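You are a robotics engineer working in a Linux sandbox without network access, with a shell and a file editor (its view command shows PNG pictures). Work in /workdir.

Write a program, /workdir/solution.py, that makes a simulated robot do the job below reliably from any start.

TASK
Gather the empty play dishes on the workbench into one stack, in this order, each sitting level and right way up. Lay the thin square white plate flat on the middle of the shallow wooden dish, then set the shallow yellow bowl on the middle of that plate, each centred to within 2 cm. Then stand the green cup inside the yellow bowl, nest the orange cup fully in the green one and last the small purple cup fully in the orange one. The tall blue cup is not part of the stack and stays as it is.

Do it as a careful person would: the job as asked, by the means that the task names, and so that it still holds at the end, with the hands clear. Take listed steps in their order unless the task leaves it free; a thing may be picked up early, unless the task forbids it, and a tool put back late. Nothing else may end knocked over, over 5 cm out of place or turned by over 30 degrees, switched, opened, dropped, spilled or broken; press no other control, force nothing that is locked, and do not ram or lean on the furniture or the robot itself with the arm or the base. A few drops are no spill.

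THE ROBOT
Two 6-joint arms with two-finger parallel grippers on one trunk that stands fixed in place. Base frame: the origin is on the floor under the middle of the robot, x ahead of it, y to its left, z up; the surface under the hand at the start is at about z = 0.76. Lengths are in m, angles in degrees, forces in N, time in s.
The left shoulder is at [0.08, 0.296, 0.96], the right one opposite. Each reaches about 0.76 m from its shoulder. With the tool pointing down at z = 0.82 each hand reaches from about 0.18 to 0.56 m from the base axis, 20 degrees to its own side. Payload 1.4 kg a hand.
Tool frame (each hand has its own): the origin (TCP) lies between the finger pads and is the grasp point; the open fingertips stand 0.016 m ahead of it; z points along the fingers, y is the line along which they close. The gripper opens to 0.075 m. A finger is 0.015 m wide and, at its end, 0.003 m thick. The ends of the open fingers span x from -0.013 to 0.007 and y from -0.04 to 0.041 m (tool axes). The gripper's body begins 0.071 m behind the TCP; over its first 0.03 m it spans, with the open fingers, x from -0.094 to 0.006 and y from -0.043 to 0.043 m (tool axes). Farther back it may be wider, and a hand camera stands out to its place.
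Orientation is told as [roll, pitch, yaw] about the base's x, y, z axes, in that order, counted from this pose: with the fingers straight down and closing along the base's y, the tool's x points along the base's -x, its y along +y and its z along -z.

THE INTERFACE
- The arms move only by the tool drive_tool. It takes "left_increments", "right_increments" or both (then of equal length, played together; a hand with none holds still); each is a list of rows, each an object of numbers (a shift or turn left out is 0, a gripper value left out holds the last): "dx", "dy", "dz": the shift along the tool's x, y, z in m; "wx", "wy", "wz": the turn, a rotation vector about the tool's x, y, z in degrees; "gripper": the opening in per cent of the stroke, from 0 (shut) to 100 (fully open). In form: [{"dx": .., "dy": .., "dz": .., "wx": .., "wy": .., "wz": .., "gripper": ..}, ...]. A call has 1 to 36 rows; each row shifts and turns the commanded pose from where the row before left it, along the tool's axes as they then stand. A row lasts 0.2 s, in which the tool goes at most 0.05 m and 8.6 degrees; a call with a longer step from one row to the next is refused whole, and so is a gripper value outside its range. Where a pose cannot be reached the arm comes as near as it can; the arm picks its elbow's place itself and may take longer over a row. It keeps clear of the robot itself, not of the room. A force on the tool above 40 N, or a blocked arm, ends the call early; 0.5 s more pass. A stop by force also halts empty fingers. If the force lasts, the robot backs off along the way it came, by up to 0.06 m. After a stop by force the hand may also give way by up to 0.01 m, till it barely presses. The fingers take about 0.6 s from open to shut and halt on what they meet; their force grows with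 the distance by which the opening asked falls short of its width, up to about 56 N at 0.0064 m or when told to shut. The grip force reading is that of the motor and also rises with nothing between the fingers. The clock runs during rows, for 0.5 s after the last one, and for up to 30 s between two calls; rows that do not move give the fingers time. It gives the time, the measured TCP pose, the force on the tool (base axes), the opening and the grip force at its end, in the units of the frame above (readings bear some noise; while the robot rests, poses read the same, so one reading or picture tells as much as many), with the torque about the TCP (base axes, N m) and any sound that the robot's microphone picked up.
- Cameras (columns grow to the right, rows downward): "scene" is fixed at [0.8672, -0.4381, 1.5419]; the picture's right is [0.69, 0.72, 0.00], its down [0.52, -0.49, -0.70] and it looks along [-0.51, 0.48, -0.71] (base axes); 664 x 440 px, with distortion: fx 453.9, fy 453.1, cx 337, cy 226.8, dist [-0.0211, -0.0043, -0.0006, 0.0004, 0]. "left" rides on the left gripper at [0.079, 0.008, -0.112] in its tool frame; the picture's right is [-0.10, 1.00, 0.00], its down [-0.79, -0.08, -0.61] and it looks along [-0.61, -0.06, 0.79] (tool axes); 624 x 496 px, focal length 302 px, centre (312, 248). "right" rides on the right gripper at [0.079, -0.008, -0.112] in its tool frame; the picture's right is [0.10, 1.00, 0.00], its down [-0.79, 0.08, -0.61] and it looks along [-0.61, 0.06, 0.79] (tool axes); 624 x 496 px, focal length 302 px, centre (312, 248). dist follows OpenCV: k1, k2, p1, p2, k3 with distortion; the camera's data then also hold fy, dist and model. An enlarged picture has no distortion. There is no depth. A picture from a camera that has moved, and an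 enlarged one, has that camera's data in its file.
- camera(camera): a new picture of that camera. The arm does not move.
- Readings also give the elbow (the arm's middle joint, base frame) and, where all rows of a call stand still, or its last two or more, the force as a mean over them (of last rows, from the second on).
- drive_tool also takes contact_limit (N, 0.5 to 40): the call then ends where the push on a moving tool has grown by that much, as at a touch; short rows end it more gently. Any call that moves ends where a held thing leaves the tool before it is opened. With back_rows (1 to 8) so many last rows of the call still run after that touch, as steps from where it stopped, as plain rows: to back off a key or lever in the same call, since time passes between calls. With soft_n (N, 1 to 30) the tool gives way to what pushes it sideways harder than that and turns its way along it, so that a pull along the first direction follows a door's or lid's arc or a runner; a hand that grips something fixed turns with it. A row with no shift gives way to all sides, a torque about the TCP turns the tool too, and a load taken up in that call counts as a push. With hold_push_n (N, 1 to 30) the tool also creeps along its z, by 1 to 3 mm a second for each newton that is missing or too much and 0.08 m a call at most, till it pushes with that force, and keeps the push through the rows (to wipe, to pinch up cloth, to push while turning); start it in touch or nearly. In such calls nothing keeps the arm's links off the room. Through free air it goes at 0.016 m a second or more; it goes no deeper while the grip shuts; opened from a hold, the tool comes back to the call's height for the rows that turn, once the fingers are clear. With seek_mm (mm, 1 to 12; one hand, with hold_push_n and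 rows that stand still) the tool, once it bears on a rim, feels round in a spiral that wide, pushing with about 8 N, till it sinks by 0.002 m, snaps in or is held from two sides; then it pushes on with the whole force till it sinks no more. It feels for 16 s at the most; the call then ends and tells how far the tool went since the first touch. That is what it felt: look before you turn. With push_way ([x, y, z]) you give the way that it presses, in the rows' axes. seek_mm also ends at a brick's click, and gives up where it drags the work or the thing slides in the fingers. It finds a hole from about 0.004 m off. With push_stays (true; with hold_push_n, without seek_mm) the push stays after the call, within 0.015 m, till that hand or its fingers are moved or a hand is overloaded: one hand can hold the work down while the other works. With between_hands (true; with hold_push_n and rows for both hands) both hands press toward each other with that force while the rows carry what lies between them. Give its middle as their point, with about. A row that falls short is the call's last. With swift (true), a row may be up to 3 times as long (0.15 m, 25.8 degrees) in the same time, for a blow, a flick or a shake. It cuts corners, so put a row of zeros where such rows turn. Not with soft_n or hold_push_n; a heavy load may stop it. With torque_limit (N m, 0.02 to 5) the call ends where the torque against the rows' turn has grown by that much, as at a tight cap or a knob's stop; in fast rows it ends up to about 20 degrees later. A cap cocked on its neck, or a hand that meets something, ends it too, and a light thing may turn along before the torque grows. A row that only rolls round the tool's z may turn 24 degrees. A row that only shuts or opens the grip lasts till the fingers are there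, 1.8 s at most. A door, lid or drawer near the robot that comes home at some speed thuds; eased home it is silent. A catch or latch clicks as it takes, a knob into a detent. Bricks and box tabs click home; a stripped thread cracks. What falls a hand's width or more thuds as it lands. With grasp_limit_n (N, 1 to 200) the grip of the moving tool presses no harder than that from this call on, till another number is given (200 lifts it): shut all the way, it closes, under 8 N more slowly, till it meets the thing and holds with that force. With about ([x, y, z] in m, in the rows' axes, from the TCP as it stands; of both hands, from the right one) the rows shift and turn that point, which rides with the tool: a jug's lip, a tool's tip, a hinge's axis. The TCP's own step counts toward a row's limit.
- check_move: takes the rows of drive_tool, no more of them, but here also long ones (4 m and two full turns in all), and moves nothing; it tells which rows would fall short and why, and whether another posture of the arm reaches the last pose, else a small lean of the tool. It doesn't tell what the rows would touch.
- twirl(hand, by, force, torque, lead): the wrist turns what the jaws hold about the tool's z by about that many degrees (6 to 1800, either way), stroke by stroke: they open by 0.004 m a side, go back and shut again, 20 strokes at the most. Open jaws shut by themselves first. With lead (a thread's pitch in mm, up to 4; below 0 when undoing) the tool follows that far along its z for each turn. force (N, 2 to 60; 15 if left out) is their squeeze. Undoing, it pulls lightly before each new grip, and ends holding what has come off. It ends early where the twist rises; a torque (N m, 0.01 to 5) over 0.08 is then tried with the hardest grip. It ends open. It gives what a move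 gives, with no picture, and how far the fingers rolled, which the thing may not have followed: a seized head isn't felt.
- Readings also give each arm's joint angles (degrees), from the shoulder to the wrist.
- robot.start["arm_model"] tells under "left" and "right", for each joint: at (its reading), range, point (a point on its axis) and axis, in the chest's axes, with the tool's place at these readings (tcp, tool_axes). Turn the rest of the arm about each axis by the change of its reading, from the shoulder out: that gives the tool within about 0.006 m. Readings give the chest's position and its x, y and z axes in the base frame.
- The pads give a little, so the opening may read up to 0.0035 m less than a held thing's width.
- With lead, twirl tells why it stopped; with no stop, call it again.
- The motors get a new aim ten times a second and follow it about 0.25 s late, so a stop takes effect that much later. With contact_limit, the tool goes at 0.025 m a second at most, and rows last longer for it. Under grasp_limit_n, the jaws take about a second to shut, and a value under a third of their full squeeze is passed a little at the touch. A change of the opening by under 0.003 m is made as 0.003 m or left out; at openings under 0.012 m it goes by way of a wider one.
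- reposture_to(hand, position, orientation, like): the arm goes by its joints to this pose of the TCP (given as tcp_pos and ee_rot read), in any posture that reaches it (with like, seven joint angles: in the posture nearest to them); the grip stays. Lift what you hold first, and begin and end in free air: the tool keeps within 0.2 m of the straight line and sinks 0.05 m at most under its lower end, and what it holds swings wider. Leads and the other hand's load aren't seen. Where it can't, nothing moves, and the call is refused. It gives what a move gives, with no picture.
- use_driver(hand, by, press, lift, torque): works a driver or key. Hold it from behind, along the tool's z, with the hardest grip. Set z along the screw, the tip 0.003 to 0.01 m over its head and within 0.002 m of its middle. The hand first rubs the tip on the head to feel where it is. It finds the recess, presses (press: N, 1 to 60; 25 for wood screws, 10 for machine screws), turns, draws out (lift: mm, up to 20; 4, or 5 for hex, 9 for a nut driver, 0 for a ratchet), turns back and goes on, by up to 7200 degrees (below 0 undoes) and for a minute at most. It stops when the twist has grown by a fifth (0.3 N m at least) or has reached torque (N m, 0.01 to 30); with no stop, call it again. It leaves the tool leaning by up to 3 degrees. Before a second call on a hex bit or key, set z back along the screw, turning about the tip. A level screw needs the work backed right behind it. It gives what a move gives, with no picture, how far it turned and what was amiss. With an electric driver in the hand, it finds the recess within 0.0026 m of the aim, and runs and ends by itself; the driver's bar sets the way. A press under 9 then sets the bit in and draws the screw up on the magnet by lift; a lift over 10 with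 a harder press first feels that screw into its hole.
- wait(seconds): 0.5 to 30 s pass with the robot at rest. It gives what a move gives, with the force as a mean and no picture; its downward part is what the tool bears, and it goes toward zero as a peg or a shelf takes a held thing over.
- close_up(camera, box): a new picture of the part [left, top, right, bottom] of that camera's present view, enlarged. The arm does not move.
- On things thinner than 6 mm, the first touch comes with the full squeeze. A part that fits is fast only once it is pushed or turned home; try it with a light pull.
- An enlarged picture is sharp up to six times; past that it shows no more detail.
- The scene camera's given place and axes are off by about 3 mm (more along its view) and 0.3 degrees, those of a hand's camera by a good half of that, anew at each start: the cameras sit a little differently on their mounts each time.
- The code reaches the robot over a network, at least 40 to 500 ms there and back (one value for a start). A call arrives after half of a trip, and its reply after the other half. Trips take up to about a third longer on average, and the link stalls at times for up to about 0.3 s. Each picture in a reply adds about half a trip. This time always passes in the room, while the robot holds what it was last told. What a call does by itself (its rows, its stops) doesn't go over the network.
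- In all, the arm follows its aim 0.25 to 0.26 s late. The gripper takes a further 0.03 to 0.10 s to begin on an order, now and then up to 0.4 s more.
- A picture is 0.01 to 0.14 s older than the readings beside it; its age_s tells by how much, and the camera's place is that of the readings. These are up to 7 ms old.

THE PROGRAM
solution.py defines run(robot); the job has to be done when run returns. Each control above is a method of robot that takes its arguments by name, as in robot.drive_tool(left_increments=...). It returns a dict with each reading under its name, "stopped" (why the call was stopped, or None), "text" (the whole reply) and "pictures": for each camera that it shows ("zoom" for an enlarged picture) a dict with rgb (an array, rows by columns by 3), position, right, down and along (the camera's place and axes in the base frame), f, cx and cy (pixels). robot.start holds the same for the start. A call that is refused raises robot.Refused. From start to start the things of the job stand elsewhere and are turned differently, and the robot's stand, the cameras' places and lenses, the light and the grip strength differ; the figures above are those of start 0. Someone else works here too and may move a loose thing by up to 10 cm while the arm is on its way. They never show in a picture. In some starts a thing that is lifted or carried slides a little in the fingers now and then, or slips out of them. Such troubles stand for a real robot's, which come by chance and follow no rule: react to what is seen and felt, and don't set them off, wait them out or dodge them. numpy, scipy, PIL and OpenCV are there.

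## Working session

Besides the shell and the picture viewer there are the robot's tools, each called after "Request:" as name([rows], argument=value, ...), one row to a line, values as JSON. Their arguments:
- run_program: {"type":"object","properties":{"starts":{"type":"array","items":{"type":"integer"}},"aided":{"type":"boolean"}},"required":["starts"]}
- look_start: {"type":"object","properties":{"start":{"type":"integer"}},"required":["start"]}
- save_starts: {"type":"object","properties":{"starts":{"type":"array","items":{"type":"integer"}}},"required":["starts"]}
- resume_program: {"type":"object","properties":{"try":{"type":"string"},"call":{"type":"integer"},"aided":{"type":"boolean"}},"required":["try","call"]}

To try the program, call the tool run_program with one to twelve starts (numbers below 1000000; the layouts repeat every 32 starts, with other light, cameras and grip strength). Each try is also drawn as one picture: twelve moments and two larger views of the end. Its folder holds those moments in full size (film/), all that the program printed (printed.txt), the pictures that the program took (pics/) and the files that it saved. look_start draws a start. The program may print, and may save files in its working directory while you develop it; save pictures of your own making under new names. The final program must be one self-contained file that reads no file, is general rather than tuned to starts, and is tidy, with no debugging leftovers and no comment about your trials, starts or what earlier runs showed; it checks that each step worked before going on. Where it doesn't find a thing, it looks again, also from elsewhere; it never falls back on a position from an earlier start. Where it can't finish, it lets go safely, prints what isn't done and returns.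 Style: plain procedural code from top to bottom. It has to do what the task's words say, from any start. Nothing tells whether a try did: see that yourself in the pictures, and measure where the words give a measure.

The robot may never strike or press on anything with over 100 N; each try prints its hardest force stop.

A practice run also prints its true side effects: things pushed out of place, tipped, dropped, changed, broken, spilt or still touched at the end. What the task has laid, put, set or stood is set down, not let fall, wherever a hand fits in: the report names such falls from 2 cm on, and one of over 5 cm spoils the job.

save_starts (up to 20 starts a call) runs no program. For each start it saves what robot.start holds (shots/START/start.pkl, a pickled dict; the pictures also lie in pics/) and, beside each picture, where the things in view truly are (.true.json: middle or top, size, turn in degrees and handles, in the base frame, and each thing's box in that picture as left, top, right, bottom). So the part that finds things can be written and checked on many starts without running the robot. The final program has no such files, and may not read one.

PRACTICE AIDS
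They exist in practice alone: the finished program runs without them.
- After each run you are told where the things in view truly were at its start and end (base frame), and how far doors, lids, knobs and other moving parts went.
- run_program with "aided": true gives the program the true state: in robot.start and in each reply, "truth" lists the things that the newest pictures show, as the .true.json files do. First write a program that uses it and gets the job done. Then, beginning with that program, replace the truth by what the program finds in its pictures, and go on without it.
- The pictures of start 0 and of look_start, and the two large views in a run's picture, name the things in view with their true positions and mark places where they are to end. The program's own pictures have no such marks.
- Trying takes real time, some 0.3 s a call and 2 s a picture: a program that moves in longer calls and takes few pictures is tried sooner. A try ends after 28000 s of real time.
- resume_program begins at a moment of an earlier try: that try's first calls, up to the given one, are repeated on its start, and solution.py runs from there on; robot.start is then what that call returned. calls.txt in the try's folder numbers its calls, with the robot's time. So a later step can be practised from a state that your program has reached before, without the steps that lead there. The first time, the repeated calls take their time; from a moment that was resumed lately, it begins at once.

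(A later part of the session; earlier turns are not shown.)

View /tmp/a.png

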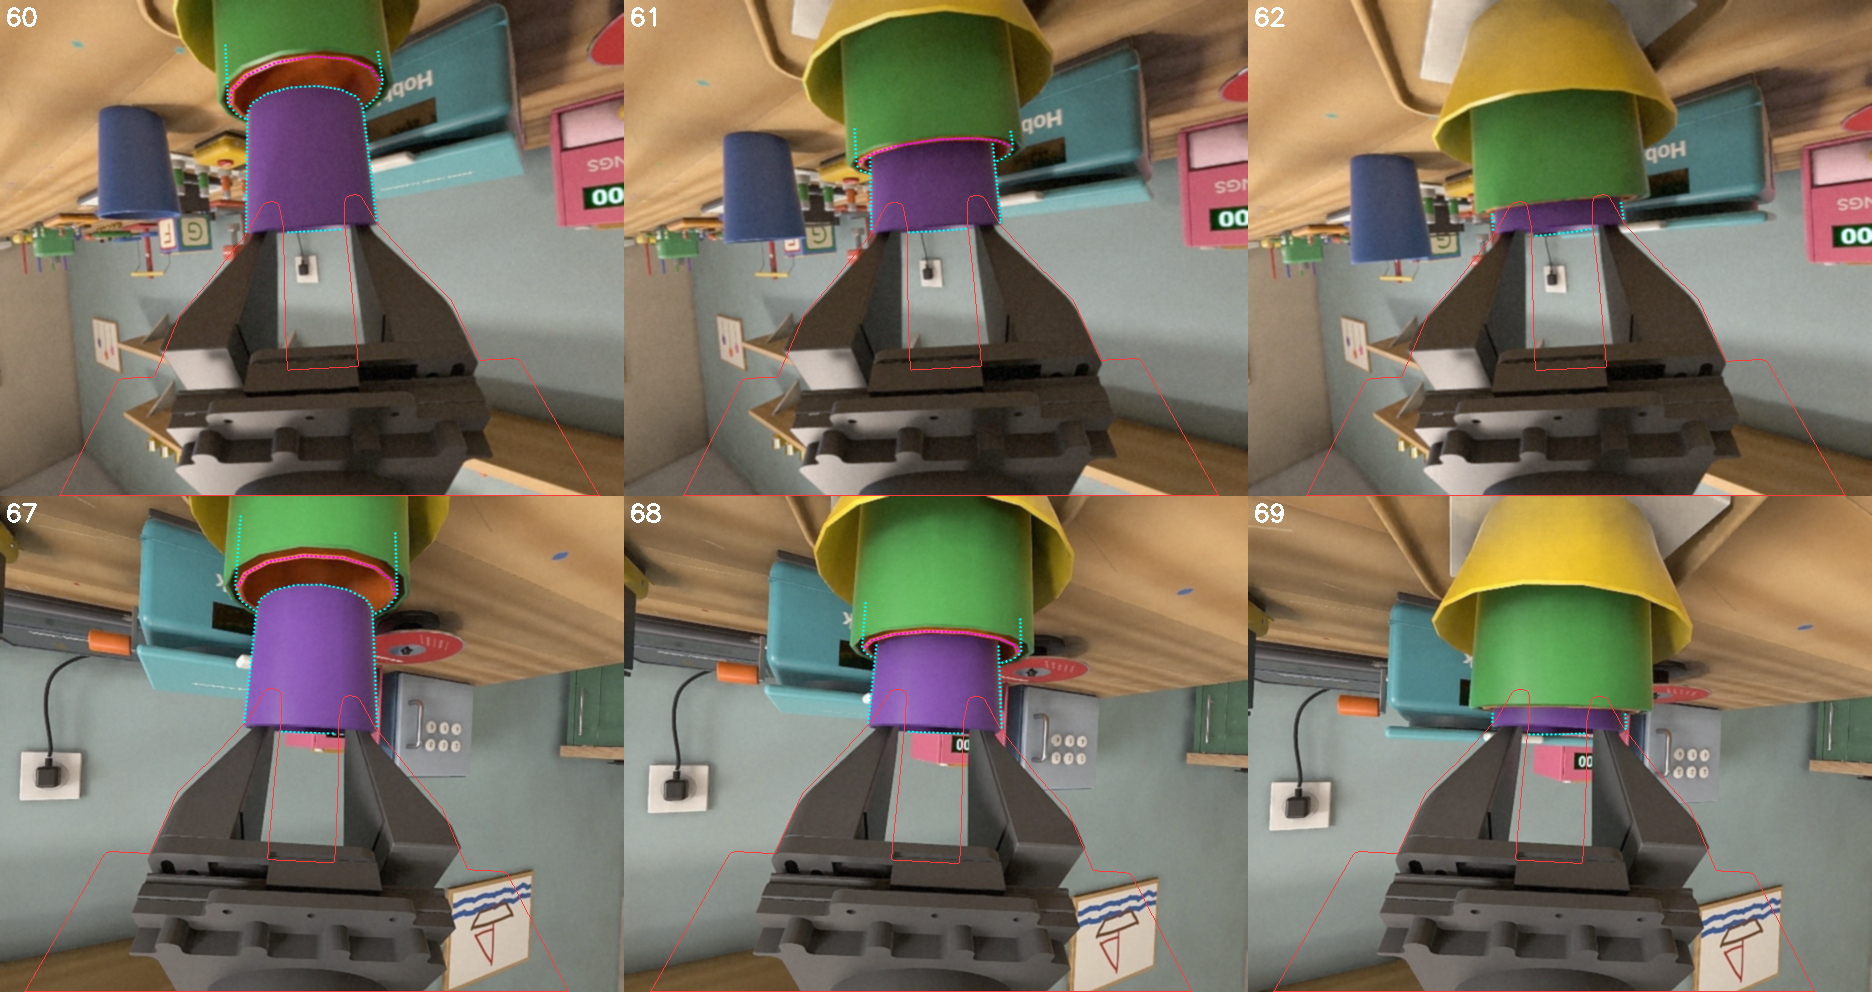

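```bash
cd /workdir; ls; ls dev; wc -l dev/p?_*.py; cat dev/build.sh; cat dev/p1_head.py
```

```text
__pycache__
dev
pics
runs
shots
solution.py
start0
build.sh
col.py
common.py
e1.py
e2.py
e3.py
ed.py
f.png
fing.py
g.png
hook.py
hs.py
kin.py
l.png
lg.sh
lib0.py
lq.sh
p1_head.py
p2_vision.py
p3_arm.py
p4_look.py
p5_steps.py
p6_main.py
reach.py
reach2.py
scene0.png
scene1.png
scene2.png
scene3.png
show.py
st.sh
t1.py
t10.py
t11.py
t12.py
t13.py
t14.py
t15.py
t16.py
t17.py
t18.py
t19.py
t2.py
t20.py
t21.py
t22.py
t23.py
t3.py
t4.py
t5.py
t6.py
t7.py
t8.py
t9.py
v1
vis1.py
x1.py
z.png
zoomfit.py
  128 dev/p1_head.py
  314 dev/p2_vision.py
  224 dev/p3_arm.py
  148 dev/p4_look.py
  422 dev/p5_steps.py
  154 dev/p6_main.py
 1390 total
#!/bin/bash
cd /workdir/dev
cat p1_head.py p2_vision.py p3_arm.py p4_look.py p5_steps.py p6_main.py > /tmp/all.py
if [ "$1" = dev ]; then cat /tmp/all.py hook.py > ../solution.py; elif [ "$1" = x ]; then (grep -v '^ *DBG' /tmp/all.py; cat x1.py) > ../solution.py; else grep -v '^ *DBG' /tmp/all.py > ../solution.py; fi
python3 -m py_compile ../solution.py && wc -l ../solution.py
"""Stack the play dishes: plate on the wooden dish, bowl on the plate, then the three cups."""
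from types import SimpleNamespace

import cv2
import numpy as np
from scipy.spatial.transform import Rotation

# Lengths are in m.  A pose is a pair (position, rotation matrix) in the base frame.
# A piece's own frame has its origin in the middle of its underside, with z up.
UP = np.array([0.0, 0.0, 1.0])
BENCH = 0.76
PLATE_HALF, PLATE_THICK = 0.045, 0.004
DISH_RIM, DISH_HEIGHT, DISH_FLOOR = 0.063, 0.012, 0.004
WALL, FLOOR = 0.002, 0.004
BOX_HEIGHT = 0.092
# The vessels: rim radius, foot radius and height, and their number of flat sides.
ROUND = {"bowl": (0.0525, 0.0363, 0.041), "green": (0.0399, 0.0355, 0.060),
         "orange": (0.0347, 0.0307, 0.056), "purple": (0.0293, 0.0255, 0.052),
         "blue": (0.037, 0.028, 0.100)}
SIDES = {"bowl": 20, "green": 16, "orange": 16, "purple": 16, "blue": 16}
# Lowest hue, highest hue and least saturation, once the bench's wood is balanced to WOOD.
HUES = {"bowl": (35, 58, 0.64), "green": (70, 150, 0.40), "orange": (-6, 23, 0.66),
        "purple": (245, 335, 0.28), "blue": (205, 255, 0.2), "box": (100, 205, 0.07),
        "dish": (23, 41, 0.3)}
WOOD = np.array([1.0, 0.745, 0.47])
SQUARE = np.array([[1.0, 1, 0], [-1, 1, 0], [-1, -1, 0], [1, -1, 0]])
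ORDER = ["dish", "plate", "bowl", "green", "orange", "purple"]
# Height of each piece's underside in the finished stack.
SEATS = dict(zip(ORDER, BENCH + np.cumsum([0, DISH_FLOOR, PLATE_THICK, 2 * FLOOR, FLOOR, FLOOR])))
NESTED = ("orange", "purple")
AREA = (0.1, 0.8, -0.75, 0.75)
MOST_TRIES = 7
# The effort (see there) beyond which a hand leaves the stacking of a vessel to the other one.
RELAY = 5.0
# A place on the bench that both hands reach with ease.
MIDDLE = np.array([0.38, 0, BENCH]), np.eye(3)

# The arms: shoulder places, link lengths and joint ranges (degrees).
SHOULDERS = {"left": np.array([0.06, 0.3, 0.96]), "right": np.array([0.06, -0.3, 0.96])}
SHOULDER, UPPER_ARM, FOREARM, WRIST, HAND, HAND_OFFSET = 0.02, 0.264, 0.2522, 0.0741, 0.166, 0.0443
ELBOW_OFFSET = 13.76
LOWEST = np.array([-120.0, -85, 28, -87, -87, -116])
HIGHEST = np.array([120.0, 116, 172, 87, 87, 116])
FRICTION = np.array([0.13, 0.7, 0.3, 0.2, 0.25, 0.25])
DOWN = np.diag([-1.0, 1.0, -1.0])
CAMERA = np.array([0.079, 0.0, -0.112])
STROKE, TIP, LAY_OPENING = 0.075, 0.016, 0.05
# The fingers' opening when they are free of a vessel and when they hold it: the bowl by its wall, a cup from inside.
OPENINGS = {"bowl": (0.03, 0.004), "green": (0.035, 0.058), "orange": (0.026, 0.047), "purple": (0.016, 0.036)}
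# Cuts through a finger, from its tip back: z, least x, greatest x and thickness (tool axes).
FINGER = [(0.016, -0.005, 0.007, 0.003), (-0.008, -0.019, 0.007, 0.007), (-0.035, -0.04, 0.007, 0.016),
          (-0.05, -0.065, 0.007, 0.022), (-0.075, -0.094, 0.007, 0.022)]


class Trouble(Exception):
    """A step did not go as it should."""


# ---------------------------------------------------------------- geometry

def unit(v):
    return v / np.maximum(np.linalg.norm(v, axis=-1, keepdims=True), 1e-9)


def turn(rotvec):
    return Rotation.from_rotvec(rotvec).as_matrix()


def rotvec_of(R):
    return Rotation.from_matrix(R).as_rotvec()


def degrees_between(Ra, Rb):
    return np.degrees(np.linalg.norm(rotvec_of(Ra.T @ Rb)))


def compose(a, b):
    return a[0] + a[1] @ b[0], a[1] @ b[1]


def shifted(pose, shift):
    return pose[0] + shift, pose[1]


def inverse(a):
    return -a[1].T @ a[0], a[1].T


def placed(pose, points):
    return pose[0] + points @ pose[1].T


def upright(x, y, z, yaw=0.0):
    return np.array([x, y, z], float), turn(yaw * UP)


def yaw_of(R):
    return np.arctan2(R[1, 0] - R[0, 1], R[0, 0] + R[1, 1])


def tilt_of(R):
    return np.degrees(np.arccos(np.clip(R[2, 2], -1, 1)))


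def levelling(axis, way=UP):
    """The smallest rotation that makes this axis point up, or another way."""
    return turn(unit(np.cross(axis, way)) * np.arccos(np.clip(axis @ way, -1, 1)))


def ring(count):
    angles = np.arange(count) * 2 * np.pi / count
    return np.stack([np.cos(angles), np.sin(angles), 0 * angles], 1)


def corners(kind):
    """Corner points of a piece in its own frame, the upper ones first."""
    if kind == "plate":
        return np.vstack([PLATE_HALF * SQUARE + PLATE_THICK * UP, PLATE_HALF * SQUARE])
    if kind == "dish":
        arc = np.radians([0, 30, 60, 90])
        quarter = DISH_RIM - 0.019 + 0.019 * np.stack([np.cos(arc), np.sin(arc)], 1)
        quarter = np.c_[quarter, np.zeros(4)]
        rim = np.vstack([quarter @ turn(k * np.pi / 2 * UP).T for k in range(4)])
        return np.vstack([rim + (DISH_HEIGHT - 0.001) * UP, rim])
    rim, foot, height = ROUND[kind]
    return np.vstack([rim * ring(SIDES[kind]) + height * UP, foot * ring(SIDES[kind])])
```

```bash
cd /workdir; cat dev/p5_steps.py
```

```text
# ---------------------------------------------------------------- the plate

def holding(job, hand):
    """Whether something keeps the fingers from the opening that they were told."""
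    return abs(job.now[hand + "_opening"] - job.opening[hand]) > 0.0009


def take_hold(job, hand, kind, pose):
    """Note that a hand now holds a piece, with this pose in the tool's frame."""
    if not holding(job, hand):
        raise Trouble(f"the fingers missed the {kind}")
    del job.things[kind]
    job.held = SimpleNamespace(kind=kind, hand=hand, pose=pose, measured=False, looks=[], taken=tool(job, hand))


def scoop(side, slant, pitch):
    """Two tool poses in the plate's frame: with the lower of the open fingers under a corner, and
    clamped on that corner.  The camera's side of the hand is towards the plate's +x."""
    sideways = np.array([0.0, -side, 0.0])
    ahead = np.cos(slant) * np.array([1.0, 0, 0]) + np.sin(slant) * sideways
    flat = np.stack([np.cross(side * UP, ahead), side * UP, ahead], 1)
    corner = -unit(np.array([1.0, 0, 0]) + sideways)
    pitched = turn(pitch * np.cross(UP, ahead)) @ flat
    under = 0.044 * corner - 0.012 * UP + pitched @ [-0.001, side * STROKE / 2, -TIP]
    clamped = 0.0425 * corner + PLATE_THICK / 2 * UP + flat @ [-0.001, 0, -TIP]
    return (under, pitched), (clamped, flat)


def before_corner(plate, under, back, up=0.0):
    """The scooping pose, drawn back and raised."""
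    pose = compose(plate, under)
    return shifted(pose, up * UP - back * unit(pose[1][:, 2] * [1, 1, 0]))


def lay_poses(seat, quarter, slope, hold):
    """Tool poses for laying the plate on a seat: its far edge stands; the loosened fingers follow it
    a little; its near edge sinks on the open lower finger (two poses); that finger is drawn out; the
    hand is clear."""
    flat = seat[1] @ turn(quarter * np.pi / 2 * UP)
    R = flat @ turn([0, slope, 0])
    ahead = flat[:, 0]
    edge = seat[0] + (PLATE_HALF - 0.016) * ahead
    stood = compose((edge - PLATE_HALF * R[:, 0], R), inverse(hold))
    deeper = shifted(stood, 0.006 * ahead - 0.003 * UP)
    opened = shifted(deeper, -LAY_OPENING / 2 * R[:, 2])
    start = placed(opened, np.array([0.001, 0, TIP]))[2] - edge[2]
    sunk = []
    for drop in np.array([0.5, 1]) * (start - 0.016):
        height = 2 * PLATE_HALF * np.sin(slope) + opened[0][2] - stood[0][2] - drop
        run = np.sqrt(4 * PLATE_HALF ** 2 - height ** 2) - 2 * PLATE_HALF * np.cos(slope)
        sunk.append(shifted(deeper, (LAY_OPENING / 2 * np.sin(slope) + 0.003 - run) * ahead - drop * UP))
    drawn = shifted(sunk[1], -0.03 * ahead + 0.002 * UP)
    return stood, deeper, *sunk, drawn, shifted(drawn, -0.005 * ahead + 0.05 * UP)


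def plan_lay(job, hand, hold, seat):
    """The easiest way to lay the plate that the scene camera can watch: cost, quarter turn and slope."""
    plans = []
    for quarter in range(4):
        for slope in np.radians([40, 47, 54, 61]):
            poses = lay_poses(seat, quarter, slope, hold)
            cost = 2 * effort(job, hand, tuple(map(np.array, zip(*poses))), LAY_OPENING, ("dish", "plate")).mean()
            plate = compose(poses[0], hold)
            points = placed(plate, corners("plate")[:4] * [0.9, 0.9, 1])
            rays = unit(job.scene["pos"] - points)
            centres, radii = arm_balls(hand, *poses[0], 0.0)
            offsets = centres[None] - points[:, None]
            blocked = (np.linalg.norm(np.cross(offsets, rays[:, None]), axis=2) < radii + 0.005)
            blocked &= (offsets * rays[:, None]).sum(2) > 0
            facing = rays[0] @ plate[1][:, 2]
            cost += 0.6 * blocked.any(1).sum() ** 2 + 6 * np.clip(1 - facing / 0.5, 0, 1.2) ** 2
            plans.append((cost + 4 * (slope - np.radians(47)) ** 2, quarter, slope))
    return min(plans)


def plan_scoop(job):
    """The easiest way to take the plate: cost, hand, quarter turn of the plate's frame, and the scoop."""
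    plans = []
    p, R = job.things["plate"]
    for hand in SHOULDERS:
        for side in (1, -1):
            for slant in np.radians([30, 45, 60]):
                later = plan_lay(job, hand, inverse(scoop(side, slant, 0)[1]), seat_of(job, "plate"))[0]
                for pitch in np.radians([6, 10, 14, 17]):
                    under, clamped = scoop(side, slant, pitch)
                    for quarter in range(4):
                        plate = p, R @ turn(quarter * np.pi / 2 * UP)
                        poses = before_corner(plate, under, 0.05, 0.09), before_corner(plate, under, 0.0)
                        cost = sum(effort(job, hand, pose, STROKE, ("plate", "blue")) for pose in poses)
                        cost += later + 16 * pitch ** 2 + 10 * (pitch > 0.25) + 8 * (slant - np.pi / 4) ** 2
                        plans.append((cost, hand, quarter, (under, clamped)))
    return min(plans, key=lambda plan: plan[0])


def take_plate(job):
    cost, hand, quarter, (under, clamped) = plan_scoop(job)
    if cost >= 400:
        raise Trouble("no hand can both take and lay the plate")
    job.things["plate"] = compose(job.things["plate"], upright(0, 0, 0, quarter * np.pi / 2))
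    make_room(job, hand)
    travel(job, hand, before_corner(job.things["plate"], under, 0.05, 0.09), STROKE)
    sight(job, hand, "plate", wide=True)
    plate = job.things["plate"]
    job.refuge = hand, before_corner(plate, under, 0.05)
    for back in (0.05, 0.03):
        reach(job, hand, before_corner(plate, under, back), within=0.004)
        sight(job, hand, "plate", wide=False)
    reach(job, hand, before_corner(plate, under, 0.014), 0.005, within=0.004)
    reach(job, hand, before_corner(plate, under, 0.0), 0.005, within=0.0025)
    sight(job, hand, "plate", wide=False)
    grip(job, hand, 0.068, 0.06, 0.052, 0.044, 0.036, 0.028, 0.02, 0.012, 0.0, 0.0)
    take_hold(job, hand, "plate", inverse(clamped))
    job.refuge = None
    drive(job, hand, [shifted(tool(job, hand), 0.035 * UP)], 0.008)


def watch_plate(job, rise):
    """Measure the held plate and the dish in one enlarged scene picture."""
    hand, hold = job.held.hand, job.held.pose
    expected = compose(tool(job, hand), hold)
    view = scene_view(job, (expected[0] + job.things["dish"][0]) / 2)
    others = occluders(job, "plate")
    starts = search_across(view, [("plate", expected)], others, 0.035, 1)
    pose, agree, seen = best_fit(view, "plate", expected, (0.008, rise, 3, 6), others, starts)
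    if not convincing("plate", agree, seen):
        raise Trouble("the plate is not seen in the fingers")
    correct(job, hand, compose(pose, inverse(hold)))
    pose, agree, seen = fit(view, "dish", job.things["dish"], (0.002, 0.0005, 0.2, 1), occluders(job, "dish"))
    if seen > 0.3 and not convincing("dish", agree, seen):
        raise Trouble("the dish is not where it was")


def let_plate_down(job, poses):
    hand = job.held.hand
    _, deeper, midway, lowered, drawn, away = poses
    for force in (12, 2):
        grip(job, hand, 0.0, force=force)
    job.held = None
    grip(job, hand, 0.008, 0.014, force=2)
    job.refuge = hand, away
    drive(job, hand, [deeper], 0.004)
    grip(job, hand, 0.022, 0.03, 0.04, LAY_OPENING)
    DBG(job)
    drive(job, hand, [midway, shifted(lowered, 0.003 * UP)], 0.004)
    reach(job, hand, lowered, 0.004, within=0.003)
    DBG(job)
    drive(job, hand, [drawn], 0.004)
    drive(job, hand, [away], 0.015)
    job.refuge = None


def lay_plate(job):
    hand, seat = job.held.hand, seat_of(job, "plate")
    cost, quarter, slope = plan_lay(job, hand, job.held.pose, seat)
    if cost >= 300:
        raise Trouble("the dish is out of reach")
    poses = lay_poses(seat, quarter, slope, job.held.pose)
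    stood = poses[0]
    travel(job, hand, shifted(stood, 0.04 * UP))
    job.refuge = hand, tool(job, hand)
    watch_plate(job, 0.003)
    reach(job, hand, shifted(stood, 0.016 * UP), within=0.002)
    watch_plate(job, 0.002)
    reach(job, hand, shifted(stood, 0.007 * UP), 0.005, within=0.002)
    touch_down(job, hand)
    lowest = placed(compose(tool(job, hand), job.held.pose), corners("plate"))[:, 2].min()
    correct(job, hand, shifted(tool(job, hand), (SEATS["plate"] - 0.002 - lowest) * UP))
    drive(job, hand, [shifted(stood, 0.008 * UP)], 0.005)
    watch_plate(job, 0.001)
    reach(job, hand, shifted(stood, 0.005 * UP), 0.005, within=0.002)
    drive(job, hand, [shifted(stood, -0.002 * UP)], 0.003)
    DBG(job)
    job.things["plate"] = seat
    let_plate_down(job, poses)


# ---------------------------------------------------------------- the bowl and the cups

def pinch(side, pitch):
    """The tool's pose in the bowl's frame with one finger on each face of its wall."""
    rim, _, height = ROUND["bowl"]
    flare = np.radians(20)
    wall = np.array([np.sin(flare), 0, np.cos(flare)])
    y = side * np.array([np.cos(flare), 0, -np.sin(flare)])
    along = np.cross(wall, y)
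    z = -wall * np.cos(pitch) - along * np.sin(pitch)
    ahead = TIP * np.cos(pitch) + max(0.007 * np.sin(pitch), -0.005 * np.sin(pitch))
    p = np.array([rim - 0.002, 0, height]) + 0.003 * along - (0.018 - ahead) * wall
    return p, np.stack([np.cross(y, z), y, z], 1)


def from_inside(kind, pitch):
    """The tool's pose in a cup's frame with both fingers inside its rim."""
    R = turn([0, -pitch, 0]) @ DOWN
    up = R[2]
    tips, edges = np.array([[0.007, 0, TIP], [-0.005, 0, TIP]]), np.array([[0, 0, -1], [-0.58, 0, -1]])
    level = (tips @ up).min() + 0.02
    at_rim = tips + edges * ((level - tips @ up) / (edges @ up))[:, None]
    return ROUND[kind][2] * UP - R @ at_rim.mean(0), R


def spread_fingers(job, hand, kind):
    """Open the fingers step by step until the cup's wall stops them, then again with a light, known force."""
    for opening in 2 * ROUND[kind][0] - np.arange(0.032, 0.011, -0.0035):
        grip(job, hand, min(opening, STROKE))
        width = job.now[hand + "_opening"]
        if opening - width > 0.0015:
            grip(job, hand, width - 0.004, width + 0.0025)
            return


def all_round(pose, grasp):
    """The tool's poses for a grasp taken at every angle round a vessel."""
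    turns = pose[1] @ turn(np.radians(np.arange(0, 360, 8))[:, None] * UP)
    return pose[0] + turns @ grasp[0], turns @ grasp[1]


def looking_pose(pose):
    return shifted(pose, -0.075 * pose[1][..., 2])


def take_effort(job, hand, kind, poses, ignore):
    stages = (poses, shifted(poses, 0.05 * UP), looking_pose(poses))
    return sum(effort(job, hand, stage, max(OPENINGS[kind]), ignore) for stage in stages) / 2


def put_effort(job, hand, kind, poses):
    stages = (shifted(poses, 0.005 * UP), shifted(poses, entry_height(kind) * UP))
    ignore = ORDER[:ORDER.index(kind) + 1]
    return sum(effort(job, hand, stage, max(OPENINGS[kind]), ignore) for stage in stages) * 0.75


def top_of(kind):
    return SEATS[kind] + corners(kind)[:, 2].max()


def entry_height(kind):
    """How far over its seat a vessel is clear of the stack under it."""
    return max(top_of(lower) for lower in ORDER[:ORDER.index(kind)]) - SEATS[kind] + 0.014


def support_of(kind):
    return ORDER[ORDER.index(kind) - 1]


def seat_of(job, kind):
    """A piece's pose when it sits in the middle of the one under it."""
    support = support_of(kind)
    return compose(job.things[support], upright(0, 0, SEATS[kind] - SEATS[support]))


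def plan_pinch(job, kind, source, target):
    """The easiest way to move a vessel from one pose to another: cost, hand and the tool's pose."""
    plans = []
    ignore = ORDER if on_dish(job, source) else [kind]
    for hand in SHOULDERS:
        for pitch in np.radians([-12, 0, 10, 20, 28, 36, 44, 52]):
            for grasp in [pinch(1, pitch), pinch(-1, pitch)] if kind == "bowl" else [from_inside(kind, pitch)]:
                poses = all_round(source, grasp)
                taking = take_effort(job, hand, kind, poses, ignore)
                putting = put_effort(job, hand, kind, all_round(target, grasp))
                i = taking.argmin()
                plans.append((taking[i] + min(putting.min(), 2 * RELAY) + 4 * pitch ** 2, hand, (poses[0][i], poses[1][i])))
    return min(plans, key=lambda plan: plan[0])


def take_vessel(job, kind):
    cost, hand, pose = plan_pinch(job, kind, job.things[kind], seat_of(job, kind))
    if cost >= 400:
        raise Trouble(f"no hand can take the {kind}")
    make_room(job, hand)
    travel(job, hand, looking_pose(pose), OPENINGS[kind][0])
    job.refuge = hand, shifted(pose, 0.04 * UP)
    sight(job, hand, kind, wide=True)
    reach(job, hand, shifted(pose, 0.028 * UP), 0.015, within=0.003)
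    sight(job, hand, kind, wide=False)
    reach(job, hand, pose, within=0.002)
    sight(job, hand, kind, wide=False)
    reach(job, hand, pose)
    if kind == "bowl":
        grip(job, hand, 0.02, 0.012, 0.0, 0.0)
    else:
        spread_fingers(job, hand, kind)
    take_hold(job, hand, kind, compose(inverse(tool(job, hand)), job.things[kind]))
    drive(job, hand, [shifted(tool(job, hand), 0.025 * UP)], 0.008)
    job.refuge = None
    check_hold(job, hand_view(job, hand))


def over(job, seat, facing, height):
    """The tool's pose, turned about like facing, that has the held vessel this high over a seat.
    It is held level, so that it comes down on the high side of a seat that leans."""
    p, R = job.held.pose
    facing = levelling(facing @ R[:, 2]) @ facing
    lean = seat[1][:, 2] * [1, 1, 0] * min(height + 0.015, 0.055)
    return seat[0] + lean + height * UP - facing @ p, facing


def look_past_load(job, hover, height):
    """A tool pose near one that hovers this high over the stack, with a free view of the stack's top."""
    held, support = job.held, support_of(job.held.kind)
    back = hover[1][:, 2] / hover[1][2, 2] * [1, 1, 0]
    across = unit(hover[1][:, 1] * [1, 1, 0])
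    rim = placed(job.things[support], np.split(corners(support), 2)[0])
    looks = []
    for aside in (0.085, -0.085, 0.06, -0.06):
        for up in (0.0, 0.03, 0.06):
            pose = shifted(hover, (height + up / 2) * back + aside * across + up * UP)
            load = compose(pose, held.pose)
            others = [(kind, at) for kind, at in job.things.items() if kind != support] + [(held.kind, load)]
            cost = effort(job, held.hand, pose, 0.0) + 8 * np.linalg.norm(pose[0] - tool(job, held.hand)[0])
            cost += 6 * hidden({"pos": placed(pose, CAMERA)}, rim, others).mean() ** 2 - 60 * abs(aside) + 25 * up
            cost += 20 * np.clip(1 - gaps(job, placed(load, corners(held.kind)), 0.0, ORDER[:1] + stacked(job)) / 0.03, 0, 1)
            looks.append((cost + 2 * sum(np.linalg.norm(pose[0] - p) < 0.02 for p in held.looks), pose))
    pose = min(looks, key=lambda look: look[0])[1]
    held.looks.append(pose[0])
    return pose


def plan_put(job, seat):
    """The easiest way to hold the vessel in the hand on a seat: cost and the tool's rotation."""
    poses = all_round(seat, inverse(job.held.pose))
    costs = put_effort(job, job.held.hand, job.held.kind, poses)
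    if costs.min() >= 400:
        raise Trouble("the stack is out of reach")
    return poses[1][costs.argmin()]


def stack_vessel(job):
    kind, hand = job.held.kind, job.held.hand
    support, seat, entry = support_of(kind), seat_of(job, kind), entry_height(kind)
    facing = plan_put(job, seat)
    travel(job, hand, look_past_load(job, over(job, seat, facing, entry + 0.005), min(entry + 0.02, 0.06)))
    sight(job, hand, support, wide=True)
    if leeway(job, hand, over(job, seat, facing, entry)).min() < 0.15:
        facing = plan_put(job, seat)
    travel(job, hand, over(job, seat, facing, entry))
    job.refuge = hand, tool(job, hand)
    sight(job, hand, support, wide=False)
    reach(job, hand, over(job, seat, facing, entry - 0.006))
    sight(job, hand, support, wide=False)
    if kind in NESTED:
        reach(job, hand, over(job, seat, facing, entry - 0.012), within=0.002)
        drive(job, hand, [over(job, seat, facing, 0.03)], 0.005)
        sight(job, hand, support, wide=False)
    reach(job, hand, over(job, seat, facing, 0.009), 0.005, within=0.002)
    sight(job, hand, support, wide=False)
    reach(job, hand, over(job, seat, facing, 0.006), 0.004)
    if kind == "bowl":
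        drive(job, hand, [over(job, seat, facing, -0.001)], 0.002)
    else:
        # Pressed into the bowl's sloping wall the cups would wedge askew, so they stop just short of their seats.
        sight(job, hand, support, wide=False)
        reach(job, hand, over(job, seat, facing, 0.002), 0.002, within=0.0012)
    let_go(job, seat)


def let_go(job, place):
    """Open the fingers at once, so that the vessel has no time to swing in them, and lift the hand."""
    kind, hand = job.held.kind, job.held.hand
    job.things[kind] = place
    job.held = None
    grip(job, hand, OPENINGS[kind][0])
    drive(job, hand, [shifted(tool(job, hand), 0.04 * UP)], 0.01)
    job.refuge = None


def bare_spots(job):
    """Places on the bench that show nothing but wood, those that both hands reach best first."""
    view = scene_view(job)
    wood = colour_mask(view, "dish")
    spots = [upright(x, y, BENCH) for x in np.arange(0.3, 0.5, 0.03) for y in np.arange(-0.4, 0.41, 0.04)]
    disc = np.vstack([radius * ring(16) for radius in (0.02, 0.045, 0.07)])
    taken = np.array([pose[0] for pose in job.things.values()] + [np.zeros(3)])
    spots = [spot for spot in spots if np.linalg.norm((taken - spot[0])[:, :2], axis=1).min() > 0.13
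             and sample(wood, project(view, (spot[0] + disc)[None])).mean() > 0.9]
    return sorted(spots, key=lambda spot: np.linalg.norm(spot[0] - MIDDLE[0]))


def set_aside(job):
    """Set what a hand holds down on a bare part of the bench."""
    kind, hand = job.held.kind, job.held.hand
    for spot in bare_spots(job):
        if kind == "plate":
            cost, quarter, slope = plan_lay(job, hand, job.held.pose, spot)
            poses = lay_poses(spot, quarter, slope, job.held.pose)
            pose = poses[0]
        else:
            poses = all_round(spot, inverse(job.held.pose))
            costs = effort(job, hand, poses, max(OPENINGS[kind]))
            cost, pose = 5 * costs.min(), (poses[0][costs.argmin()], poses[1][costs.argmin()])
        if cost < 15:
            break
    else:
        raise Trouble(f"there is no room to set the {kind} down")
    travel(job, hand, shifted(pose, 0.03 * UP))
    reach(job, hand, shifted(pose, 0.014 * UP), within=0.004)
    touch_down(job, hand)
    correct(job, hand, shifted(tool(job, hand), (pose[0][2] - 0.002 - tool(job, hand)[0][2]) * UP))
    if kind == "plate":
        job.things[kind] = spot
        let_plate_down(job, poses)
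    else:
        let_go(job, spot)


def place(job):
    """Put the held piece on the stack.  If that is a strain and another grasp does better, set it aside for that."""
    kind, hand = job.held.kind, job.held.hand
    if kind == "plate":
        return lay_plate(job)
    seat = seat_of(job, kind)
    cost = put_effort(job, hand, kind, all_round(seat, inverse(job.held.pose))).min()
    if cost > RELAY and cost > plan_pinch(job, kind, MIDDLE, seat)[0] + 1:
        return set_aside(job)
    return stack_vessel(job)


def on_dish(job, pose):
    return np.linalg.norm(pose[0][:2] - job.things["dish"][0][:2]) < 0.05
```

```bash
cd /workdir; cat dev/p6_main.py; cat dev/p4_look.py
```

```text
# ---------------------------------------------------------------- the job

def begin(robot):
    job = SimpleNamespace(robot=robot, now=dict(robot.start), things={}, box=None, held=None, refuge=None,
                          kind="plate", active="left", tried={kind: [] for kind in ORDER})
    job.error = {hand: (np.zeros(3), np.eye(3)) for hand in SHOULDERS}
    job.opening = {hand: STROKE for hand in SHOULDERS}
    job.lead = {hand: np.zeros(6) for hand in SHOULDERS}
    job.gain = {name: colour_gain(picture, np.ones(3)) for name, picture in robot.start["pictures"].items()}
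    return job


def still_there(job, view, kind):
    """Whether a level piece is seen about where it was; its place is brought up to date."""
    known = job.things[kind]
    starts = [known] + [start for start, _ in search(view, kind, known[0][2], near(known[0], 0.025))]
    fits = [fit(view, kind, start, (0.005, 0.0005, 0.3, 5), occluders(job, kind)) for start in starts]
    pose, agree, seen = max(fits, key=agreement)
    if convincing(kind, agree, seen):
        job.things[kind] = upright(*pose[0][:2], known[0][2], yaw_of(pose[1]))
    return convincing(kind, agree, seen)


def measure(job, view, kind):
    """Measure how a piece sits in the stack.  Returns whether it is seen there."""
    if kind in ("plate", "bowl") and (still_there(job, view, kind) or kind != stacked(job)[-1]):
        return True
    known, others = job.things[kind], occluders(job, kind)
    seat = seat_of(job, kind) if support_of(kind) in job.things else known
    spread = (0.003, 0.008, 4, 10) if kind in NESTED else (0.004, 0.002, 4, 10) if kind == "green" else (0.01, 0.003, 6, 10)
    starts = [known] + search_across(view, [(kind, known)], others, 0.03, 1)
    pose, agree, seen = best_fit(view, kind, (seat[0], known[1]), spread, others, starts)
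    if convincing(kind, agree, seen):
        job.things[kind] = pose
    return convincing(kind, agree, seen)


def stacked(job):
    """The pieces that lie on the dish, from the bottom up."""
    return [kind for kind in ORDER[1:] if kind in job.things and "dish" in job.things and on_dish(job, job.things[kind])]


def fault(job, kind, most_tilt=7):
    """What is wrong with a piece's place in the stack, or None."""
    if kind not in stacked(job) or support_of(kind) not in ["dish"] + stacked(job):
        return "is not in the stack"
    p, R = compose(inverse(seat_of(job, kind)), job.things[kind])
    if p[2] > (0.011 if kind in NESTED else 0.008):
        return "does not sit all the way down"
    if np.hypot(*p[:2]) > (0.019 if kind == "plate" else 0.015):
        return "is off the middle"
    if tilt_of(R) > (8 if kind in NESTED else most_tilt):
        return f"is tilted by {tilt_of(R):.0f} degrees"
    return None


def check_stack(job):
    """Find the dish and measure what lies on it.  A top piece that is not seen there is forgotten."""
    view = scene_view(job, job.things["dish"][0] + 0.03 * UP) if "dish" in job.things else None
    if view is None or not still_there(job, view, "dish"):
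        load = {kind: job.things.pop(kind) for kind in stacked(job)}
        before = job.things.get("dish")
        find(job, "dish")
        job.things.update({kind: shifted(pose, job.things["dish"][0] - before[0]) for kind, pose in load.items()})
        view = scene_view(job, job.things["dish"][0] + 0.03 * UP)
    stack = stacked(job)
    for kind in stack:
        if not measure(job, view, kind) and kind == stack[-1]:
            del job.things[kind]
    DBG2(job)


def survey(job):
    """Take the free hands out of the way and look where everything is."""
    for hand in SHOULDERS:
        if job.held is None or job.held.hand != hand:
            park(job, hand)
    scene_view(job)
    if not job.things:
        find(job, "plate")
    if job.things.get("plate", (UP,))[0][2] == BENCH + ROUND["blue"][2]:
        job.things["blue"] = upright(*job.things["plate"][0][:2], BENCH)
    check_stack(job)
    job.box = job.box or find_box(job.scene, job.things["dish"][0])
    if job.held is None:
        for kind in ORDER[1:]:
            if kind not in stacked(job) and not (kind in job.things and still_there(job, job.scene, kind)):
                find(job, kind)


def next_piece(job):
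    """The top piece of the stack if it is worth setting again, else the first that is missing, or None."""
    stack = stacked(job)
    if job.held is None and stack and stack[-1] != "plate" and fault(job, stack[-1], 3) and len(job.tried[stack[-1]]) < 4:
        return stack[-1]
    return next((kind for kind in ORDER[1:] if kind not in stack), None)


def back_off(job):
    """Get the hands away from the pieces after a step went wrong."""
    if job.held is not None:
        grip(job, job.held.hand, job.opening[job.held.hand])
        if not holding(job, job.held.hand):
            job.held = None
    if job.refuge is not None:
        hand, pose = job.refuge
        if job.held is None and job.kind in OPENINGS:
            grip(job, hand, OPENINGS[job.kind][0])
        job.refuge = None
        drive(job, hand, [pose], 0.008)
    if job.held is not None:
        travel(job, job.held.hand, shifted(job.held.taken, 0.035 * UP))


def give_up(job):
    """Empty the hands safely and take them clear."""
    for _ in range(3):
        try:
            back_off(job)
            if job.held is not None:
                set_aside(job)
            for hand in SHOULDERS:
                park(job, hand)
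            return
        except Trouble as trouble:
            print(f"Could not let go: {trouble}.")


def run(robot):
    job = begin(robot)
    while len(job.tried[job.kind]) < MOST_TRIES:
        try:
            back_off(job)
            survey(job)
            kind = next_piece(job)
            if kind is None:
                break
            job.kind = kind
            if job.held is not None and job.held.kind != kind:
                set_aside(job)
                continue
            if job.held is None:
                take_plate(job) if kind == "plate" else take_vessel(job, kind)
            place(job)
        except Trouble as trouble:
            print(f"Trying again: {trouble}.")
            DBG3(job, trouble)
        job.tried[job.kind].append(tool(job, job.active)[1])
    else:
        give_up(job)
    faults = [f"the {kind} {fault(job, kind)}" for kind in ORDER[1:] if fault(job, kind)]
    print("Not done: " + "; ".join(faults) + "." if faults else "The stack is complete.")


# ---------------------------------------------------------------- looking

def cover(view, points, margin):
    """Mark what lies behind the hull of these points as not to be trusted."""
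    if ((points - view["pos"]) @ view["axes"][2]).min() > 0.01:
        hull = cv2.convexHull(np.clip(project(view, points), -5000, 5000).astype(np.int32))
        cv2.fillConvexPoly(view["free"], hull, 0)
        cv2.polylines(view["free"], [hull], True, 0, 2 * margin)


def cover_hand(job, view, hand, margin):
    pose = tool(job, hand)
    half = job.now[hand + "_opening"] / 2
    for side in (1, -1):
        cuts = [[(x, side * (half + y), z) for x in (low, high) for y in (0, thick)] for z, low, high, thick in FINGER]
        for near, far in zip(cuts, cuts[1:]):
            cover(view, placed(pose, np.array(near + far)), margin)
    body = [(x, y, z) for x in (-0.094, 0.007) for y in (-0.05, 0.05) for z in (-0.071, -0.1)]
    cover(view, placed(pose, np.array(body)), margin)


def hand_view(job, hand):
    """A new picture of a hand's camera."""
    job.now.update(job.robot.camera(camera=hand))
    picture = job.now["pictures"][hand]
    job.gain[hand] = colour_gain(picture, job.gain[hand])
    view = make_view(picture, job.gain[hand])
    shift, lean = job.error[hand]
    p = read_pose(job, hand)[0]
    view["pos"] = p + shift + lean @ (view["pos"] - p)
    view["axes"] = view["axes"] @ lean.T
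    cover_hand(job, view, hand, 6)
    return view


def scene_view(job, around=None):
    """A new picture of the scene camera, enlarged around a place if one is given."""
    if around is None:
        job.now.update(job.robot.camera(camera="scene"))
        job.scene = view = make_view(job.now["pictures"]["scene"], job.gain["scene"])
    else:
        size = np.array(job.scene["free"].shape[::-1])
        half = size / size[1] * 0.11 * job.scene["f"] / np.linalg.norm(around - job.scene["pos"])
        middle = np.clip(project(job.scene, around), half, size - half)
        job.now.update(job.robot.close_up(camera="scene", box=np.r_[middle - half, middle + half].astype(int).tolist()))
        view = make_view(job.now["pictures"]["zoom"], job.gain["scene"])
    for hand in SHOULDERS:
        cover_hand(job, view, hand, int(0.004 * view["f"]))
        centres, radii = arm_balls(hand, *tool(job, hand), 0.0)
        for centre, radius in zip(centres[18:], radii[18:]):
            cover(view, centre + radius * ring(12) @ view["axes"], int(0.004 * view["f"]))
    return view


def occluders(job, kind):
    others = {other: pose for other, pose in job.things.items() if other != kind}
    if job.held is not None and job.held.kind != kind:
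        others[job.held.kind] = compose(tool(job, job.held.hand), job.held.pose)
    return list(others.items())


def near(p, distance):
    return p[0] - distance, p[0] + distance, p[1] - distance, p[1] + distance


def convincing(kind, agree, seen, least_seen=0.3):
    return seen > least_seen and agree > (0.45 if kind == "dish" else 0.55)


def check_hold(job, view):
    """Measure where the held vessel sits in the fingers, in which it may have slid or swung."""
    held = job.held
    hand_pose, others = tool(job, held.hand), occluders(job, held.kind)
    expected, pads = compose(hand_pose, held.pose), placed(hand_pose, 0.01 * UP)
    best = expected, 0.0, 0.0
    for swing in np.radians([0, 8, -8, 16, -16, 26, -26]):
        if best[1] < 0.85:
            swung = compose((pads, turn(swing * hand_pose[1][:, 1])), shifted(expected, -pads))
            best = max(best, fit(view, held.kind, swung, (0.004, 0.004, 5, 10), others), key=agreement)
    if held.measured:
        firm = fit(view, held.kind, expected, (0.0004, 0.0004, 0.3, 0.5), others)
        best = firm if firm[1] > best[1] - 0.08 else best
    pose, agree, seen = best
    if not convincing(held.kind, agree, seen, 0.2):
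        raise Trouble(f"the {held.kind} is not in the fingers")
    held.pose, held.measured = compose(inverse(hand_pose), pose), True


def sight(job, hand, kind, wide):
    """Look at a standing piece with the hand's camera.  How it seems shifted and tilted tells
    how far the hand is from its reading."""
    view = hand_view(job, hand)
    if job.held is not None:
        check_hold(job, view)
    known, others = job.things[kind], occluders(job, kind)
    spread = (0.012, 0.012, 3, 5) if wide else (0.001, 0.003, 0.5, 0.5) if kind == "plate" else (0.004, 0.003, 1.5, 5)
    group = [(kind, known)] + [(other, pose) for other, pose in job.things.items()
                               if other not in (kind, "dish") and np.linalg.norm((pose[0] - known[0])[:2]) < 0.03]
    fits = []
    for start in [known] + (search_across(view, group, others, 0.04, 3) if wide else []):
        move = compose(start, inverse(known))
        moved = [(other, compose(move, pose) if other in job.things else pose) for other, pose in others]
        fits.append(fit(view, kind, known, spread, moved, start))
    pose, agree, seen = max(fits, key=agreement)
    sure = convincing(kind, agree, seen) if wide else agree > 0.45 and seen > 0.15
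    if not sure or np.linalg.norm(pose[0] - known[0]) > 0.04:
        raise Trouble(f"the {kind} is not where it was")
    if kind in ROUND:
        job.things[kind] = known = known[0], levelling(pose[1][:, 2], known[1][:, 2]) @ pose[1]
    correct(job, hand, compose(known, compose(inverse(pose), tool(job, hand))))


def pick_out(job, view, kind):
    """Search a whole picture for a piece that stands level where such a piece may stand."""
    places = [(BENCH + ROUND["blue"][2], AREA)] if kind == "plate" else []
    places += [(BENCH, AREA)]
    if kind != "dish" and "dish" in job.things:
        places += [(SEATS[kind], near(job.things["dish"][0], 0.04))]
    best = 0.7 if kind == "plate" else 0.0, None
    for z, area in places:
        for start, score in search(view, kind, z, area, 6):
            if score < 0.2 or gaps(job, np.r_[start[0][:2], BENCH + 0.08][None], 0.0, job.things) < 0.02:
                continue
            close = scene_view(job, start[0] + 0.02 * UP) if view is job.scene else view
            pose, agree, seen = fit(close, kind, start, (0.01, 0.001, 0.3, 15), occluders(job, kind))
            if convincing(kind, agree, seen, 0.4) and agree > best[0]:
                best = agree, upright(*pose[0][:2], z, yaw_of(pose[1]))
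            if best[0] > 0.8:
                return best[1]
    return best[1]


def find(job, kind):
    """Search for a piece with the scene camera and then with the hands' cameras from several places."""
    job.things.pop(kind, None)
    pose = pick_out(job, job.scene, kind)
    for hand in SHOULDERS:
        for swing in (-40, -10, 25):
            if pose is None and job.held is None:
                make_room(job, hand)
                joints = np.array([swing * np.sign(SHOULDERS[hand][1]), 5, 82, 84, 0, 0])
                travel(job, hand, arm_at(hand, joints)[0], STROKE)
                pose = pick_out(job, hand_view(job, hand), kind)
    if pose is None:
        raise Trouble(f"the {kind} is not found")
    job.things[kind] = pose
```

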